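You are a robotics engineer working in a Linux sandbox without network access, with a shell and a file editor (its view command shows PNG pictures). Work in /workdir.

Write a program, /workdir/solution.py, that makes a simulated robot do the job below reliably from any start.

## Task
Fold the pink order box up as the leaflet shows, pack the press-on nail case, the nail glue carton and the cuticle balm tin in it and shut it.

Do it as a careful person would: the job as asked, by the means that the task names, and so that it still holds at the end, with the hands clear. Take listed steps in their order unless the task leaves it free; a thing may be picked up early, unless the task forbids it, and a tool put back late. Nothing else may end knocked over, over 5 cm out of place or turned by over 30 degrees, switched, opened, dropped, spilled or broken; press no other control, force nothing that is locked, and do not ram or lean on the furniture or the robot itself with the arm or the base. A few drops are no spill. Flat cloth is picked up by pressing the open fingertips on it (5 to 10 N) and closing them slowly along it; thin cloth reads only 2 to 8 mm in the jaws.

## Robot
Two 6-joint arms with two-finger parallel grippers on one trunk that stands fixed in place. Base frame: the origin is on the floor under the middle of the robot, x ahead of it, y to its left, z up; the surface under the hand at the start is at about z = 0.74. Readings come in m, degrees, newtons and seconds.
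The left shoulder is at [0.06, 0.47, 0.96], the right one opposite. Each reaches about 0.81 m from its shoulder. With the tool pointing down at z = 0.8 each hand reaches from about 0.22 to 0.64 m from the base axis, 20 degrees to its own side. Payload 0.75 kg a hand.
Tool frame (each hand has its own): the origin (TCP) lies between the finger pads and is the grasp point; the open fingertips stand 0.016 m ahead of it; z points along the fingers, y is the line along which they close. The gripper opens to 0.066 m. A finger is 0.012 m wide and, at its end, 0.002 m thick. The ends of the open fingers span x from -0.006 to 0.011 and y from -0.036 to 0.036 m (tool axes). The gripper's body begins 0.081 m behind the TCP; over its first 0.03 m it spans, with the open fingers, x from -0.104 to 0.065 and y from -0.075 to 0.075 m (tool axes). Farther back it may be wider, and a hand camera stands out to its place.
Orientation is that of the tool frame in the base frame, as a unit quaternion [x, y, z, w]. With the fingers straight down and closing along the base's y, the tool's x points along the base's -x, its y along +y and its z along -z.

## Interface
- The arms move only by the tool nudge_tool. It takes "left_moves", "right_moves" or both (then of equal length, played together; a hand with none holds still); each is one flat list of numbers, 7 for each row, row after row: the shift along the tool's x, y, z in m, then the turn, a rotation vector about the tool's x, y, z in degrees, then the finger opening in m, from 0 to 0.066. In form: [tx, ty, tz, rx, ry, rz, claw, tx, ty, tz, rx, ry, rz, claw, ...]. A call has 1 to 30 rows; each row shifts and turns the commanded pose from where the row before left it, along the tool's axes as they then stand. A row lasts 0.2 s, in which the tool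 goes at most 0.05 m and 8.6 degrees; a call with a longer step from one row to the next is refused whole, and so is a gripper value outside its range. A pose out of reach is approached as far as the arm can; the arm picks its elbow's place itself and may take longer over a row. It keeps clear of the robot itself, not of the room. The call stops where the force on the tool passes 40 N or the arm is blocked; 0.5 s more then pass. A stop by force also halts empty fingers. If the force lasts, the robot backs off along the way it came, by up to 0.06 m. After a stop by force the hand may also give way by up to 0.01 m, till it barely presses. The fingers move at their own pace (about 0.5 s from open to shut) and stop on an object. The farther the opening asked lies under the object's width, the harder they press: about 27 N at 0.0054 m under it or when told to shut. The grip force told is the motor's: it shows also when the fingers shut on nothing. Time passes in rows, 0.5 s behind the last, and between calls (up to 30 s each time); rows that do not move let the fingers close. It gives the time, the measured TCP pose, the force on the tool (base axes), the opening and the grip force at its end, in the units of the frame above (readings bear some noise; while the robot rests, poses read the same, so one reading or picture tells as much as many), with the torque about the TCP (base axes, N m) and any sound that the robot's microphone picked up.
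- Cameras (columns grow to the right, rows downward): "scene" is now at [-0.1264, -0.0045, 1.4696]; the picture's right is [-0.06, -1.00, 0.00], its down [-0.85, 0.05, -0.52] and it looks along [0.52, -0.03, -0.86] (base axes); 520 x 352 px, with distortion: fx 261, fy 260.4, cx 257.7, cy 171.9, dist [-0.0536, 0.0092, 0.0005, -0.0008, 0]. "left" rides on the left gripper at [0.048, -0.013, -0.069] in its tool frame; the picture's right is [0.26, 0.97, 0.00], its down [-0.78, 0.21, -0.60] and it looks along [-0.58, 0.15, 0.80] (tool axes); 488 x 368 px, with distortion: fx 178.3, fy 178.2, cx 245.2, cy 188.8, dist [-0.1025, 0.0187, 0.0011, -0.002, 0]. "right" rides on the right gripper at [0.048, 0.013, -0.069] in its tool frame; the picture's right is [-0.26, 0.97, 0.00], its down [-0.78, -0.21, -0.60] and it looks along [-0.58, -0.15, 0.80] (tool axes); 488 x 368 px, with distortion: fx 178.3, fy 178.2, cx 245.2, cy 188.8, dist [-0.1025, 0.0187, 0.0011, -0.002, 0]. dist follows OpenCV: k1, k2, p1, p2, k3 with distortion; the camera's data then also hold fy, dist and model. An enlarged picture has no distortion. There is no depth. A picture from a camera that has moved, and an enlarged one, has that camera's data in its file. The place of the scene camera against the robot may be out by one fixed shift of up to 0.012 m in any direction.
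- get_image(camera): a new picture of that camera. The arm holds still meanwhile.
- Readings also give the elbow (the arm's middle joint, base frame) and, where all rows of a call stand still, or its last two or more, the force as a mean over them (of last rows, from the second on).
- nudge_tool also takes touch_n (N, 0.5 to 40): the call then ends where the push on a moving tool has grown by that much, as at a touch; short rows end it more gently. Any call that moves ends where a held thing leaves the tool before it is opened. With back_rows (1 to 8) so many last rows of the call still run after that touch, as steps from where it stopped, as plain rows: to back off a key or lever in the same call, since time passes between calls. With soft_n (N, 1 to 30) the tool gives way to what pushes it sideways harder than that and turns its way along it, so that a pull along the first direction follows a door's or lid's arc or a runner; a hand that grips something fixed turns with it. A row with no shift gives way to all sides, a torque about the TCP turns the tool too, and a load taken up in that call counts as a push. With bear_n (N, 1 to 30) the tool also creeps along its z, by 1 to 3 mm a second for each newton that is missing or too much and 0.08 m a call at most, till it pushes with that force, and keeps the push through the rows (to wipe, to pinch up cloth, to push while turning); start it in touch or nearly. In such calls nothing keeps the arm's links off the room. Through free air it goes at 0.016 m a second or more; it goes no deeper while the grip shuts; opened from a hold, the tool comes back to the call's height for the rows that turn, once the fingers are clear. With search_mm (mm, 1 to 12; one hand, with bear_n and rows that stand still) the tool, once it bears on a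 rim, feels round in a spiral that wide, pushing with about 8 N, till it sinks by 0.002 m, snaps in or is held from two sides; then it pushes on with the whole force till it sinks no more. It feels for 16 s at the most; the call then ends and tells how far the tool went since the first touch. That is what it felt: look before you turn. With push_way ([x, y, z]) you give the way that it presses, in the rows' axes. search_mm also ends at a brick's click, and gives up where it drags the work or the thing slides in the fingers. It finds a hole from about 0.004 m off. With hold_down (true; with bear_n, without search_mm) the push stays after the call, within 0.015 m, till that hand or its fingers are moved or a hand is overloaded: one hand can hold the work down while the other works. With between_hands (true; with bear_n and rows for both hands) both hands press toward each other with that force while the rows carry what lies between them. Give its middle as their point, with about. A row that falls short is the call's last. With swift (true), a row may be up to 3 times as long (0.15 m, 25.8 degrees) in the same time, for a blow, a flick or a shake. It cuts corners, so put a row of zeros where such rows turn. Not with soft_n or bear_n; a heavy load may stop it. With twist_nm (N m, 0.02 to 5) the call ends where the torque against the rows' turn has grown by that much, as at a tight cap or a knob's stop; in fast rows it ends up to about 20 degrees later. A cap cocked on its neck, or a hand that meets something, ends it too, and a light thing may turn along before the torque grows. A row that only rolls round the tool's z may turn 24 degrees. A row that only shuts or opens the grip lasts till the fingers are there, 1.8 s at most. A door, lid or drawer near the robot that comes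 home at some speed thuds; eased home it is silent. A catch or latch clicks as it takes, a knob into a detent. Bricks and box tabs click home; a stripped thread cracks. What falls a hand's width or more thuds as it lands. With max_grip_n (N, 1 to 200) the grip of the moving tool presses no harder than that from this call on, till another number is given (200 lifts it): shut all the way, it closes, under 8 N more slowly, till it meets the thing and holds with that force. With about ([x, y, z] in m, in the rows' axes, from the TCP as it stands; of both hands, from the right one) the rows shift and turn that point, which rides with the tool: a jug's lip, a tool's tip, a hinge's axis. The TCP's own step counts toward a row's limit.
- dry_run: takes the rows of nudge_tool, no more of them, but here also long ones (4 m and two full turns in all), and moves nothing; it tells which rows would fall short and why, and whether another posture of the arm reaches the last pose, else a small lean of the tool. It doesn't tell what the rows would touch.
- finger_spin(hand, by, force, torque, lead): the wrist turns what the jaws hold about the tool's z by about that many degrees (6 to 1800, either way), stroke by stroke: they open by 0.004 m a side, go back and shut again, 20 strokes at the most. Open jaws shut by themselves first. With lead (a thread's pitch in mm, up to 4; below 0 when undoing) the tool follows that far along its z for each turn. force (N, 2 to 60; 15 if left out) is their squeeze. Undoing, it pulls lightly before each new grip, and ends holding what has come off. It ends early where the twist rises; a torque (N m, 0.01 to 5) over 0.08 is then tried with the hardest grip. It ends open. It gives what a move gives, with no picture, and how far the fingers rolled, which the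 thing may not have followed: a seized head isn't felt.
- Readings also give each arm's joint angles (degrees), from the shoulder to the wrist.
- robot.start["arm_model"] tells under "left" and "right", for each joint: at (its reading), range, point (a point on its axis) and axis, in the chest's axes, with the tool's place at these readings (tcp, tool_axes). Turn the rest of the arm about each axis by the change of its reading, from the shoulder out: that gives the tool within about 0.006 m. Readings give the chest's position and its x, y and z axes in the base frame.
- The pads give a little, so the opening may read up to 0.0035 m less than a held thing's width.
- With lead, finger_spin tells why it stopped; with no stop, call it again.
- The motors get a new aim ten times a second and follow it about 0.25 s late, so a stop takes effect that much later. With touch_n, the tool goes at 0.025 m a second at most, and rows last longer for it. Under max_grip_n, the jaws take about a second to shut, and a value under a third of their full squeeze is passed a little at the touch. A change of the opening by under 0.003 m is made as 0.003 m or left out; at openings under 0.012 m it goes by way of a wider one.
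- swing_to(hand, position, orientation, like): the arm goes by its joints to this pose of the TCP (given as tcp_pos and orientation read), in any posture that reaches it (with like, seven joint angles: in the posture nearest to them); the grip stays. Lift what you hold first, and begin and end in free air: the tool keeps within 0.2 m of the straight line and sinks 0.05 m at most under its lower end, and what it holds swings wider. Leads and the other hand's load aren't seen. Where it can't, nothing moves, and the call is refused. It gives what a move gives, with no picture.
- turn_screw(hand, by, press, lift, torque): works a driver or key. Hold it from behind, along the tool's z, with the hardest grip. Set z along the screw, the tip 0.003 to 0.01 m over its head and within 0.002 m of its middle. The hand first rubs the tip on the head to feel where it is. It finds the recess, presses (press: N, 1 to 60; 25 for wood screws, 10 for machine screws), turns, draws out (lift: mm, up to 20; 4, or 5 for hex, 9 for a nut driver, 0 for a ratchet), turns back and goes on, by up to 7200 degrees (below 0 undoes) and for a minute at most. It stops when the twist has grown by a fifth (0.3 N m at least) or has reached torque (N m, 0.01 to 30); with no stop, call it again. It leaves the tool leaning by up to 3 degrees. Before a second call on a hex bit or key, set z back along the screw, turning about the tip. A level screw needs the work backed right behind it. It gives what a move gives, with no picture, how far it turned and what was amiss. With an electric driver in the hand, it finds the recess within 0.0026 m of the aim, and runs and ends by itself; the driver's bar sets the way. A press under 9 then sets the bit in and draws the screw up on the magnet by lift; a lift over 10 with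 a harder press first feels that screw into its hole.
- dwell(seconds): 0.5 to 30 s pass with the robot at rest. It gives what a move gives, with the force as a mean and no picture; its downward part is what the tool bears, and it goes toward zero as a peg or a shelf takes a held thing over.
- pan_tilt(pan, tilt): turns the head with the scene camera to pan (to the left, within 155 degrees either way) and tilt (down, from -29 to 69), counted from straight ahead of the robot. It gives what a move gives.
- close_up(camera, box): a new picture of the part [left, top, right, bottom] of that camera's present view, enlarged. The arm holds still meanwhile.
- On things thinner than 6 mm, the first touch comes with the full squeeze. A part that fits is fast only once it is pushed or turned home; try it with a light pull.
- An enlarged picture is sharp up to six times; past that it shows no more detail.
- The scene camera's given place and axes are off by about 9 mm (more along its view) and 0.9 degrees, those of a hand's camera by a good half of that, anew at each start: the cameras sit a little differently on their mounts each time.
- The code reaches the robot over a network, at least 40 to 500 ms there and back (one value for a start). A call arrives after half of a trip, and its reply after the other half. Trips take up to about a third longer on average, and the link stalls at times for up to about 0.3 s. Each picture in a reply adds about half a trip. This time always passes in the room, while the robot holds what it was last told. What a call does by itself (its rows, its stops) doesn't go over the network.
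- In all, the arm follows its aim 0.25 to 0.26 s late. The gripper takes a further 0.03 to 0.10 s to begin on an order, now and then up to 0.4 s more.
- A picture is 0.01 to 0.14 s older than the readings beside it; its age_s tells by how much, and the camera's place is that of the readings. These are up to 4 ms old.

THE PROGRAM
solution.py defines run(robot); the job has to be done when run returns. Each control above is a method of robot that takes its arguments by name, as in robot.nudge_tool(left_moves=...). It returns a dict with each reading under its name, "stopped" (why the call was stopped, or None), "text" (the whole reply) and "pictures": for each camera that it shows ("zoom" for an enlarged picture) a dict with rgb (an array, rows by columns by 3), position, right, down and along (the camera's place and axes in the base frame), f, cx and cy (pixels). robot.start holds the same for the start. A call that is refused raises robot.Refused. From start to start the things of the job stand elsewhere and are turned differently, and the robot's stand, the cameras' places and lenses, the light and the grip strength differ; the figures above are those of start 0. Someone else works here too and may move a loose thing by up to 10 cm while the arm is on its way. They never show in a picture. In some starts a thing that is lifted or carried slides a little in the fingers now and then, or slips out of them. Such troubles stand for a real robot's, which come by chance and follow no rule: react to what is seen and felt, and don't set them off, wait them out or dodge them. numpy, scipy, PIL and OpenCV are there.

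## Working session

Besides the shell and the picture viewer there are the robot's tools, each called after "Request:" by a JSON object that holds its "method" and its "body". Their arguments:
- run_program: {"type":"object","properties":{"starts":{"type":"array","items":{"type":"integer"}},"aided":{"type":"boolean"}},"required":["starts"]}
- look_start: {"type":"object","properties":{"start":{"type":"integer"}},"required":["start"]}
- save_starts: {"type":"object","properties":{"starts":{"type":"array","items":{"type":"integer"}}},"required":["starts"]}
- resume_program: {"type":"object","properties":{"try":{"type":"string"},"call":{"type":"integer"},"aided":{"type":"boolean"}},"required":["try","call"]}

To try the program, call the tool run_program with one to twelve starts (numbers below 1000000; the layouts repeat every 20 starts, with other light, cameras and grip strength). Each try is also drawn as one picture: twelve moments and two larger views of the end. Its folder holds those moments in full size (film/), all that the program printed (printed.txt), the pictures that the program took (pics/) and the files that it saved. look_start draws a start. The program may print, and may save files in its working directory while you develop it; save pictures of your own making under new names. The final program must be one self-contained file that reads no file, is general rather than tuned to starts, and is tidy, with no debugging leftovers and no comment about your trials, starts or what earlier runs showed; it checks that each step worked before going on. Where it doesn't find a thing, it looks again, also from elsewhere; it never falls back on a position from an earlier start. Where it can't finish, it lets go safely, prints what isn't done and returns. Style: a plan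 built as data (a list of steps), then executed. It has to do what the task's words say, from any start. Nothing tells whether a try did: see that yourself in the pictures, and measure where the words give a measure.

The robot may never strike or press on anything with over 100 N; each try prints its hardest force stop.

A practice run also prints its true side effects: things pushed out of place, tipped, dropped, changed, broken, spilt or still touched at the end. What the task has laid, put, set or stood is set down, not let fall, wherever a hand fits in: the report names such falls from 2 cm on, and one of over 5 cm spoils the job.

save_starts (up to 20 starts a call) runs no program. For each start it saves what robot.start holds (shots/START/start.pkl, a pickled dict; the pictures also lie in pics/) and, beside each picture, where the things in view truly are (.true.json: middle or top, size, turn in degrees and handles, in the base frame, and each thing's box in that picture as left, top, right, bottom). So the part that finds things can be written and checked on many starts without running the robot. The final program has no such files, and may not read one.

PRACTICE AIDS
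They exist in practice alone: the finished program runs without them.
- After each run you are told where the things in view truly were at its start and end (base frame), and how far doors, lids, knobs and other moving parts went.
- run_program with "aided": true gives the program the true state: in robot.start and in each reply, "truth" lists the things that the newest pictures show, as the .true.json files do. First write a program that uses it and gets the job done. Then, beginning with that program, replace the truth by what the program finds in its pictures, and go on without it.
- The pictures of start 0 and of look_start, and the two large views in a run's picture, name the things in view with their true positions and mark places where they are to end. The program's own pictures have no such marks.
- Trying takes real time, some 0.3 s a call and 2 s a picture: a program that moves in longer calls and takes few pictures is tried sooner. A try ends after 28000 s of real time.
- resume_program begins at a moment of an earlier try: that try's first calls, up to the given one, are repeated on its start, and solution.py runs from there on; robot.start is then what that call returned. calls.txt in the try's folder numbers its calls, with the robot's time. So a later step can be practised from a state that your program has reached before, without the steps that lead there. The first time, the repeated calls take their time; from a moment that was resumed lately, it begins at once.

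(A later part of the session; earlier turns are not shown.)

```bash
cd /workdir && cat src/70_planning.py src/80_job.py src/90_plan.py
```

```text
# ---------------------------------------------------------------- planning

Choice = namedtuple("Choice", "margin worker holder style flip hold")
Transfer = namedtuple("Transfer", "arm flip grip route")
NO_CHOICE = Choice(-99.0, None, None, None, None, None)
ENOUGH = 16.0


def reach_margin(arm, tools, spin=True):
    """How far (a degree counting as 2 mm) the arm stays from its limits along each row of tool poses."""
    q = arm.joints_for(tools)
    jump = np.abs(np.diff(q, axis=-2)).max((-1, -2), initial=0)
    return 2 * arm.slack(q, spin).min(-1) - 99 * (jump > 130)


class Options:
    """The styles of a task and the holds that go with them, rated for any place of the box.

    A margin is the least room, in millimetres, that is left to anything that must not be met."""

    def __init__(self, task):
        self.task, self.job = task, task.job
        ways = {style: task.way(*style) for style in task.styles}
        self.variants = [(style, flip) for style in task.styles for flip in (0, 1)]
        self.tools = np.array([[w.frame @ FLIPS[flip] for w in ways[style]] for style, flip in self.variants])
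        self.openings = [w.opening for w in ways[task.styles[0]]]
        shapes = [raised_points({**task.angles, **w.angles}) for w in ways[task.styles[0]]]
        gaps = [hand_gap(self.tools[:, k], shape) - 3 for k, shape in enumerate(shapes)]
        if task.among_walls:
            gaps += [10 + 2 * hand_gap(self.tools[:, k], shape, self.openings[k]) for k, shape in enumerate(shapes)]
        self.fit = {arm: np.minimum(np.min(gaps, 0), self.fetch_margins(arm)) for arm in self.job.rig.arms.values()}
        swept = np.unique(np.round(np.vstack(shapes + [raised_points(task.angles)]) / 8), axis=0) * 8
        self.outline = np.vstack([card_points(task.angles)[:len(EDGE_POINT) // 2:2], swept[::5]])
        self.costs = np.array([0.15 * abs(style[0]) for style, _ in self.variants])
        if task.holds is not None:
            self.rate_holds(np.vstack(shapes), raised_points(task.angles), raised_points({**task.angles, **task.outcome}))

    def fetch_margins(self, arm):
        ways = [[w.frame @ FLIPS[flip] for w in self.task.fetch(*style)] for style, flip in self.variants]
        if not ways[0]:
            return 99.0
        tools, walls = np.array(ways), carry(self.job.box, raised_points(self.task.angles))
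        opening = self.task.fetch(*self.task.styles[0])[0].opening
        return np.min([reach_margin(arm, tools), self.job.ground.hand_room(tools).min(1), 14 + 2 * hand_gap(tools, walls, opening).min(1)], 0)

    def rate_holds(self, during, before, after):
        """Keep the holds that stay clear of the card, and find how far each is from the working hand."""
        holds = self.task.holds @ FLIPS[0]
        if holds[0, 0, 2, 3] > WALL:
            during, before, after = (points[points[:, 2] > WALL + 5] for points in (during, before, after))
        during = during[np.unique(np.round(during / 10), axis=0, return_index=True)[1]]
        clear = np.minimum(hand_gap(holds, during, 0), hand_gap(raised(holds, 35), np.vstack([before, after]), 0))
        clear = np.minimum(4 + 1.5 * clear, carry(holds, BODY_CORNERS)[..., 2].min(-1) - 10)
        keep = clear.max(1) > min(8, clear.max() - 4)
        self.holds, self.pairs = holds[keep], []
        for tools in self.tools:
            points = np.vstack([carry(T, np.vstack([BODY_CORNERS, hand_points(opening)[::7]])) for T, opening in zip(tools, self.openings)])
            self.pairs.append(np.minimum(hand_gap(self.holds, points, 0) - 12, clear[keep]))
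        self.pairs = np.array(self.pairs)

    def work_margins(self, arm, boxes):
        """For each frame of the box and each variant."""
        tools = boxes[:, None, None] @ self.tools
        margins = np.minimum(reach_margin(arm, tools), self.fit[arm])
        live = margins > -5
        tips = np.array([[TIP + side * (opening / 2 + 3) * Y for side in (-1, 1)] for opening in self.openings])
        tips = np.einsum("mnij,nkj->mnki", tools[live][..., :3, :3], tips) + tools[live][..., None, :3, 3]
        room = np.minimum(self.job.ground.hand_room(tools[live]), self.job.ground.gap(tips).min(-1) + 8)
        margins[live] = np.minimum(margins[live], room.min(-1))
        return margins

    def rough_margins(self, boxes):
        """For each frame of the box about the best margin, and no less."""
        best = np.full(len(boxes), -99.0)
        for worker, holder in itertools.permutations(self.job.rig.arms.values()):
            margins = self.work_margins(worker, boxes)
            live = margins.max(1) > -5
            if self.task.holds is not None and live.any():
                reach = reach_margin(holder, (boxes[live, None] @ self.holds[:, 0])[:, :, None], spin=False)
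                margins[live] = np.minimum(margins[live], np.stack([np.minimum(reach, pair).max(1) for pair in self.pairs.max(2)], 1))
            best = np.maximum(best, margins.max(1))
        return best

    def choose(self, place):
        """The best hand, style and hold while the box is at that place."""
        box, ground, ranked = on_table(place), self.job.ground, []
        room = 8 + ground.box_room(box, self.outline[self.outline[:, 2] > 8].reshape(-1, 3))
        for worker, holder in itertools.permutations(self.job.rig.arms.values()):
            work = np.minimum(self.work_margins(worker, box[None])[0], room)
            costs = self.costs + [2 * self.job.failures[self.task.name, worker.name, variant] for variant in self.variants]
            if self.task.holds is None:
                ranked += [(min(margin, ENOUGH) + 0.05 * margin - cost, Choice(margin, worker, None, *variant, None))
                           for margin, cost, variant in zip(work, costs, self.variants)]
                continue
            holds = box @ self.holds
            hold = np.minimum(reach_margin(holder, np.stack([holds, raised(holds, 60)], 2)), ground.hand_room(holds))
            parts = np.broadcast_arrays(work[:, None, None], hold, self.pairs)
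            least = np.min(parts, 0)
            merit = np.minimum(least, ENOUGH) + 0.04 * np.minimum(parts, 40).sum(0) - costs[:, None, None] - 8 * (1 + self.holds[..., 2, 2])
            for k in np.argsort(-merit, axis=None)[:40:2]:
                v, *h = np.unravel_index(k, merit.shape)
                margin = min(least.flat[k], self.arms_apart(worker, box @ self.tools[v], holder, holds[tuple(h)]) - 8)
                ranked.append((merit.flat[k] - min(least.flat[k], ENOUGH) + min(margin, ENOUGH),
                               Choice(margin, worker, holder, *self.variants[v], self.task_hold(h))))
        return max(ranked, key=lambda entry: entry[0])[1]

    def task_hold(self, index):
        return Waypoint(self.holds[tuple(index)] @ inverse(FLIPS[0]), 0.0)

    def arms_apart(self, worker, tools, holder, hold):
        """The least distance between the two arms, forearms included."""
        work_arm, hold_arm = worker.forearm(tools).reshape(-1, 3), holder.forearm(hold)
        hold_hand = carry(hold, hand_points(0))
        gaps = [hand_gap(T, hold_hand, opening) for T, opening in zip(tools, self.openings)]
        gaps += [hand_gap(hold, carry(T, hand_points(opening)), 0) for T, opening in zip(tools, self.openings)]
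        return min(*gaps, hand_gap(tools, hold_arm).min() - 30, hand_gap(hold, work_arm) - 30,
                   np.linalg.norm(work_arm[:, None] - hold_arm, axis=-1).min() - 70)


def box_grips(angles):
    """Waypoints at which a hand can move the box: pinches on its walls or, while it has none, presses on its floor."""
    walls = [(side + " side", (s * (SIDE_X + 24), y), 90 + 90 * s) for side, s in SIDES.items() for y in (0, -35, 35)]
    walls += [("front", (x, -WALL_Y - 24, CARD / 2 + 3.4), 90) for x in (0, -40, 40) if angles["top"] > 70]
    grips = [pinch(angles, name, point, heading + pitch, 34.0) for pitch in (0, 12, -12, 24, -24)
             for name, point, heading in walls if angles[name] > 65]
    return grips or [Waypoint(pose([0, y, CARD + 5 * abs(sin(pitch))], jaws(heading, 0, pitch)), OPEN, -12 * UP)
                     for pitch in (0, 12, -12) for y in (0, 30, -30) for heading in range(0, 180, 45)]


def plan_transfer(job, goal, stations):
    """A way to slide the box to the goal, straight or by way of one of the stations; None if there is none."""
    def leg(first, last):
        return first[..., None, :] + steps(0, 1, 0.2)[:, None] * (last - first)[..., None, :]

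    goal, stations = (np.concatenate([p[..., :2], job.place[2] + wrap(p[..., 2:] - job.place[2])], -1) for p in (goal, stations))
    detour = np.linalg.norm((stations - job.place) * [1, 1, 2], axis=1) + np.linalg.norm((stations - goal) * [1, 1, 2], axis=1)
    vias = np.vstack([(job.place + goal) / 2, stations[np.argsort(detour)[:150]]])
    routes = np.concatenate([leg(job.place, vias), leg(vias, goal)[:, 1:]], 1)
    room = job.ground.box_room(on_table(routes), card_points(job.angles)[::2])
    grips = box_grips(job.angles)
    tools = np.array([grip.frame for grip in grips])[:, None] @ FLIPS
    costs = 25 * (1 + tools[..., 2, 2]) + 0.02 * np.min(np.abs(tools[..., :2, 3]), -1)
    for route in routes[room.min(1) >= min(3, room[0, 0] - 1)][:40:8]:
        ways = np.concatenate([job.box @ raised(tools, 55)[:, :, None], on_table(route) @ tools[:, :, None]], 2)
        clear = np.minimum(job.ground.hand_room(ways).min(-1), hand_gap(tools, raised_points(job.angles)))
        margins = {arm: np.minimum(reach_margin(arm, ways), clear) for arm in job.rig.arms.values()}
        arm = max(margins, key=lambda arm: np.max(np.minimum(margins[arm], ENOUGH) - costs))
        k, flip = np.unravel_index(np.argmax(np.minimum(margins[arm], ENOUGH) - costs), costs.shape)
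        if margins[arm][k, flip] > 3:
            return Transfer(arm, flip, grips[k], route)
    return None


def better_station(job, options, least):
    """The transfer to the place that best suits the tasks, if one of them gets more than the least margin there."""
    turns = np.arange(-180, 180, 8) if not box_grips(job.angles)[0].push.any() else [0]
    stations = job.place + grid(np.arange(-160, 161, 16), np.arange(-560, 561, 16), turns)
    stations = stations[(stations[:, 0] > 260) & (stations[:, 0] < 520) & (np.abs(stations[:, 1]) < 400)]
    room = np.concatenate([job.ground.box_room(on_table(part), options[0].outline) for part in np.array_split(stations, 20)])
    stations, room = stations[room > 2], room[room > 2]
    if not len(stations):
        return None
    travel = 0.012 * np.linalg.norm((stations - job.place) * [1, 1, 2], axis=1) - 0.4 * np.minimum(room, 14)

    def merit(margins):
        margins = np.clip(margins, -2, ENOUGH)
        return 0.5 * (margins.max(0) + margins.mean(0))

    rough = np.hstack([[option.rough_margins(on_table(part)) for option in options]
                       for part in np.array_split(stations, 1 + len(stations) // 400)])
    bounds, rated = merit(rough) - travel, []
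    for k in np.argsort(-bounds)[:50]:
        if len(rated) >= 8 and bounds[k] < max(rated)[0]:
            break
        margins = np.array([option.choose(stations[k]).margin for option in options])
        if margins.max() > least:
            rated.append((merit(margins) - travel[k], k))
    transfers = (plan_transfer(job, stations[k], stations) for _, k in sorted(rated, reverse=True))
    return next(filter(None, transfers), None)
# ---------------------------------------------------------------- the job

PARK = {"left": pose([300, 400, 1010], aim(0, 0)), "right": pose([290, -400, 1020], aim(0, 0))}


class Job:
    """What is known of the box and the things around it, and the means to look, to move and to do a task."""

    def __init__(self, robot):
        self.robot, self.rig, self.ground = robot, Rig(robot), Ground()
        self.place, self.angles = None, dict.fromkeys(CREASES, 0.0)
        self.scene_fix, self.overview = np.zeros(6), None
        self.found, self.low_spots = {}, []
        self.overfolded, self.failures, self.busy = {}, Counter(), []

    @property
    def box(self):
        return on_table(self.place)

    def overfold(self, name, usual, wanted, most):
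        """How far to bend a crease so that it springs back to the wanted angle."""
        if name not in self.overfolded or self.angles[name] < 60:
            return usual
        return min(most, self.overfolded[name] + (wanted - self.angles[name]) / 0.62)

    # ---- looking

    def scene(self, points=None):
        """A picture of the whole scene, or of the part around the points."""
        if points is None:
            reply = self.robot.get_image(camera="scene")
        else:
            uv, size = self.overview.project(points)[0], self.overview.size
            half = np.clip(np.max((np.ptp(uv, axis=0) + 22) / size), 1 / 6, 1) * size / 2
            middle = np.clip((uv.min(0) + uv.max(0)) / 2, half, size - half)
            reply = self.robot.close_up(camera="scene", box=[int(round(v)) for v in (*middle - half, *middle + half)])
        picture = Picture(next(iter(reply["pictures"].values())))
        picture.camera = nudged(picture.given, self.scene_fix)
        return picture

    def hand_picture(self, arm):
        picture = Picture(self.robot.get_image(camera=arm.name)["pictures"][arm.name])
        picture.camera = arm.tool @ arm.mount
        return picture

    def observe(self, chains=(), expected=None, arm=None):
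        """Measure the box's place and the angles of those creases anew; tells how far the box has moved."""
        before, angles = self.box, {**self.angles, **(expected or {})}
        points = np.vstack([card_points(self.angles), card_points(angles)])

        def fit_near(place):
            pictures = [self.scene(carry(on_table(place), points))] + ([self.hand_picture(arm)] if arm else [])
            return BoxFit(pictures, place, angles).run(chains)

        fit = fit_near(self.place)
        if fit.support < 0.6:
            wide = BoxFit([self.scene()], self.place, angles).run(chains, lost=True)
            fit = max(fit, fit_near(wide.place), key=lambda fit: fit.support)
        if fit.support < 0.45:
            raise Trouble("the box was not found again")
        self.place, self.angles = fit.place, fit.angles
        return np.linalg.norm(carry(self.box, points) - carry(before, points), axis=1).max()

    def locate(self, article):
        """Find an article where it was last seen, or else anywhere in view."""
        def near(place):
            picture = self.scene(carry(on_table(place), grid([-75, 75], [-75, 75], [10])))
            inside = np.all(np.abs(carry(inverse(self.box), np.r_[place[:2], 0])[:2]) < [SIDE_X, WALL_Y])
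            floor = CARD if inside else BOARD_HEIGHT * stands_on_board(picture, place)
            found = match_article(picture, article, place, 24, floor, 1.0)
            return found if article.depth or found.score < 0.3 else face_article(picture, article, found)

        found = near(self.found[article.name].place) if article.name in self.found else Found(None, 0, 0)
        if found.score < 0.55:
            rough = match_article(self.scene(), article, np.array([480.0, 0]), 480, BOARD_HEIGHT, 3.0)
            found = max(found, near(rough.place) if rough.score else found, key=lambda found: found.score)
        if found.score < 0.3:
            raise Trouble(f"the {article.name} was not found")
        self.found[article.name] = found
        return found

    def survey(self):
        self.overview = self.scene()
        rough = [match_article(self.overview, article, np.array([480.0, 0]), 480, BOARD_HEIGHT, 3.0) for article in ARTICLES]
        self.low_spots += [found.place[:2] for found in rough if found.score > 0.45]
        self.ground.survey(self.overview, self.place, self.angles, self.low_spots)

    def find_blank(self):
        for pan, tilt in ((0, 56), (35, 52), (-35, 52), (0, 40), (0, 56)):
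            self.robot.pan_tilt(pan=pan, tilt=tilt)
            self.place, share = find_flat_blank(self.scene())
            if share > 0.5:
                return self.survey()
        raise Trouble("the flat box was not found")

    def calibrate(self):
        """Find the blank and show it to both hands from several sides; tells whether all views agree."""
        for arm in self.rig.arms.values():
            self.park(arm)
        self.find_blank()
        scene, views = self.scene(carry(self.box, RIM_POINTS)), []
        rim = sight_rim(scene, self.place)
        for arm in self.rig.arms.values():
            lens = Picture(self.robot.start["pictures"][arm.name])
            for k, T in enumerate(survey_poses(arm, lens, self.box, self.ground)):
                self.hop(arm, T, (OPEN, 45.0)[k % 2])
                self.rig.dwell(1)
                picture = self.hand_picture(arm)
                views.append(HandView(arm, arm.q, arm.gap, picture, sight_rim(picture, self.place)))
            self.park(arm)
        views = [view for view in views if len(view.rim.points) > 25]
        if len(rim.points) < 60 or min(sum(view.arm is arm for view in views) for arm in self.rig.arms.values()) < 3:
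            return False
        self.place, self.scene_fix, worst = calibrate(list(self.rig.arms.values()), self.place, scene, rim, views)
        self.low_spots = []
        self.survey()
        return worst < 0.7 and self.observe() < 4

    # ---- moving

    def hop(self, arm, T, opening, load=()):
        """Through free air to a tool pose, in an arc that keeps clear of the box, the other arm and all else."""
        other = next(other for other in self.rig.arms.values() if other is not arm)
        card = np.zeros((0, 3)) if self.place is None else carry(self.box, card_points(self.angles))
        first, last, shares = arm.goal + arm.offset, arm.ik(T), steps(0, 1, 1 / 16)[:, None]
        home = arm.ik(PARK[arm.name]) - (first + last) / 2

        def arc(lift, retreat):
            detour = retreat * home * [1, 1, 1, 0, 0, 0] + lift * np.array([0, -1, 0, 0, 1, 0])
            return np.array([arm.fk(q) for q in first + shares * (last - first) + np.minimum(1, 2 - np.abs(4 * shares - 2)) * detour])

        def merit(bulge):
            tools = arc(*bulge)[1:-1]
            ends = carry(tools, np.vstack([[TIP - 35 * Y, TIP + 35 * Y], *load]))
            gaps = [hand_gap(tools, card, max(opening, arm.gap)), self.ground.hand_room(tools), self.ground.gap(ends).min(1),
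                    np.linalg.norm(ends[:, :, None] - card[::2], axis=-1).min((1, 2), initial=99), ends[..., 2].min(1) - TABLE_Z - 20,
                    hand_gap(tools, carry(other.target, hand_points(other.gap)), OPEN) - 15,
                    hand_gap(tools, other.forearm(other.target)) - 30, 30 + 5 * arm.slack(arm.joints_for(tools))]
            gaps = np.minimum(np.min(gaps, 0), 28)
            return gaps.min() + 0.5 * gaps.mean() - 0.25 * bulge[0] - 5 * bulge[1]

        tools = arc(*max(itertools.product((0, 4, 8, 14, 22), (0, 0.4, 0.8)), key=merit))
        self.rig.play({arm: self.rig.track(arm, [(T, opening, NONE) for T in tools[4::4]], 220, by_joints=True)}, rest=2)

    def park(self, arm):
        self.hop(arm, PARK[arm.name], OPEN)
        self.rig.anchor(arm, PARK[arm.name])
        self.busy = [other for other in self.busy if other is not arm]

    def withdraw(self):
        """Let go of everything and bring the hands home, the last one in first."""
        for arm in self.busy[::-1]:
            T, opening = arm.tool, 0.0 if arm.gap < 0.8 else min(OPEN, arm.gap + 16)
            try:
                self.rig.play({arm: self.rig.track(arm, [(T, arm.opening, NONE), (T, opening, NONE)], 60)}, rest=3, max_grip_n=200)
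                ways = [raised(T @ pose(-back * UP), up) for back, up in ((25, 45), (0, 60), (45, 0))]
                self.rig.play({arm: self.rig.track(arm, [(max(ways, key=lambda T: min(0, arm.slack(arm.joints_for(T)))), opening, NONE)], 60)})
            except Trouble as trouble:
                print(f"While letting go: {trouble}")
            self.park(arm)

    def arrive(self, hand, waypoint):
        """Come to a waypoint above the box; tells whether the box is still where it was."""
        self.busy.append(hand.arm)
        hand.hop(waypoint)
        return self.observe() < 8

    def transfer(self, transfer):
        hand, grip = Hand(self, transfer.arm, transfer.flip), transfer.grip
        if not self.arrive(hand, aside(grip, 55 * UP)):
            return
        hand.go(aside(grip, 10 * UP), settle=True)
        hand.go(grip, speed=30, rest=1)
        if not grip.push.any():
            hand.take(0.8, 12)
            grip = aside(grip, 2 * UP, opening=0.0)
        hand.go(grip, *(grip._replace(frame=inverse(self.box) @ box @ grip.frame) for box in on_table(transfer.route[1:])), rest=1)
        self.place = transfer.route[-1]
        hand.go(aside(transfer.grip, NONE, opening=grip.opening), settle=not grip.push.any())
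        self.rig.grip(hand.arm, transfer.grip.opening)
        hand.go(aside(transfer.grip, 55 * UP))
        self.park(hand.arm)

    def perform(self, task, choice):
        """Do a task as chosen; tells whether it was begun."""
        hand, way = Hand(self, choice.worker, choice.flip, choice.holder), task.way(*choice.style)
        if choice.holder:
            holder = Hand(self, choice.holder)
            if not self.arrive(holder, aside(choice.hold, 60 * UP)):
                return False
            holder.go(aside(choice.hold, 8 * UP), speed=100, settle=True)
            holder.go(choice.hold._replace(push=-task.hold_force * UP), speed=30, rest=1)
        self.busy.append(hand.arm)
        task.approach(hand, *choice.style)
        task.perform(hand, *choice.style)
        hand.go(way[-1], speed=90)
        self.angles.update(task.outcome)
        self.park(hand.arm)
        if choice.holder:
            holder.go(choice.hold, aside(choice.hold, 60 * UP), speed=90)
            self.park(holder.arm)
        return True

    def advance(self, tasks, may_move):
        """Do the first task that can be done here, or else move the box; tells whether it was moved."""
        options = [Options(task) for task in tasks]
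        choices = [option.choose(self.place) for option in options]
        k = int(np.argmax([min(choice.margin, 9) for choice in choices]))
        task, choice = tasks[k], choices[k]
        if choice.margin < (9 if may_move else 3):
            self.survey()
            transfer = better_station(self, options, max(choice.margin + 2, 0))
            if transfer:
                self.guarded("moving the box", lambda: self.transfer(transfer))
                self.observe()
                return True
        if choice.margin < -2:
            raise Trouble(f"there is no place where the hands could work on the {task.name}")
        self.guarded(task.name, lambda: self.perform(task, choice))
        self.observe(task.chains)
        self.failures.update([task.name, (task.name, choice.worker.name, (choice.style, choice.flip))])
        return False

    def guarded(self, name, action):
        try:
            action()
        except Trouble as trouble:
            print(f"{name}: {trouble}")
        self.withdraw()

    def complete(self, step):
        moved = False
        for _ in range(step.rounds):
            tasks = step.tasks(self)
            if not tasks:
                return
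            moved = self.advance(tasks, not moved)
        if step.tasks(self):
            raise Trouble("too many attempts failed")
# ---------------------------------------------------------------- the plan

def sides_left(job):
    return [RaiseSide(job, side) for side in SIDES if job.angles[side + " side"] < 85]


def ears_left(job):
    return [TurnEar(job, side, end) for end in ("back", "front") for side in SIDES if abs(job.angles[f"{side} {end} ear"] - 90.5) > 7]


def front_left(job):
    done = job.angles["front"] > 80 and job.angles["top"] + job.angles["inner"] > 160
    return [] if done else [BuildFront("front wall", job)]


def lid_left(job):
    if job.angles["back"] + job.angles["lid"] > 50:
        return []
    return [LiftLid("lid's edge", job) if on_panel(job.angles, "flap", 0, EDGE_Y, 0)[2] < 9 else RaiseLid("back wall", job)]


def wings_left(job):
    return [TurnWing(job, side) for side in SIDES if abs(job.angles[side + " wing"] - 92) > 8]


def flap_left(job):
    return [] if 45 < job.angles["flap"] < 68 else [BendFlap("flap", job)]


def articles_left(job):
    """The first article that does not lie in its place."""
    for article in ARTICLES:
        spot = carry(inverse(job.box), np.r_[job.locate(article).place[:2], 0])
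        if np.linalg.norm(spot[:2] - article.slot[:2]) > 14:
            return [Pack(job, article)]
    return []


def shutting_left(job):
    return [] if job.angles["back"] + job.angles["lid"] > 172 else flap_left(job) or [ShutLid("lid", job)]


Step = namedtuple("Step", "goal tasks rounds")
PLAN = [Step("stand both sides up", sides_left, 14),
        Step("turn the four ears in", ears_left, 16),
        Step("raise the front wall and lock the inner wall", front_left, 8),
        Step("raise the back wall and the lid", lid_left, 10),
        Step("fold the lid's wings in", wings_left, 10),
        Step("fold the lid's flap in", flap_left, 6),
        Step("pack the three articles", articles_left, 14),
        Step("shut the lid", shutting_left, 8)]


def run(robot):
    job, left = Job(robot), list(PLAN)
    try:
        if not any(job.calibrate() for _ in range(3)):
            raise Trouble("the arms could not be calibrated")
        while left:
            job.complete(left[0])
            print(f"Done: {left.pop(0).goal}.")
    except Trouble as trouble:
        print(f"Stopped: {trouble}. Not done: {'; '.join(step.goal for step in left)}.")
```

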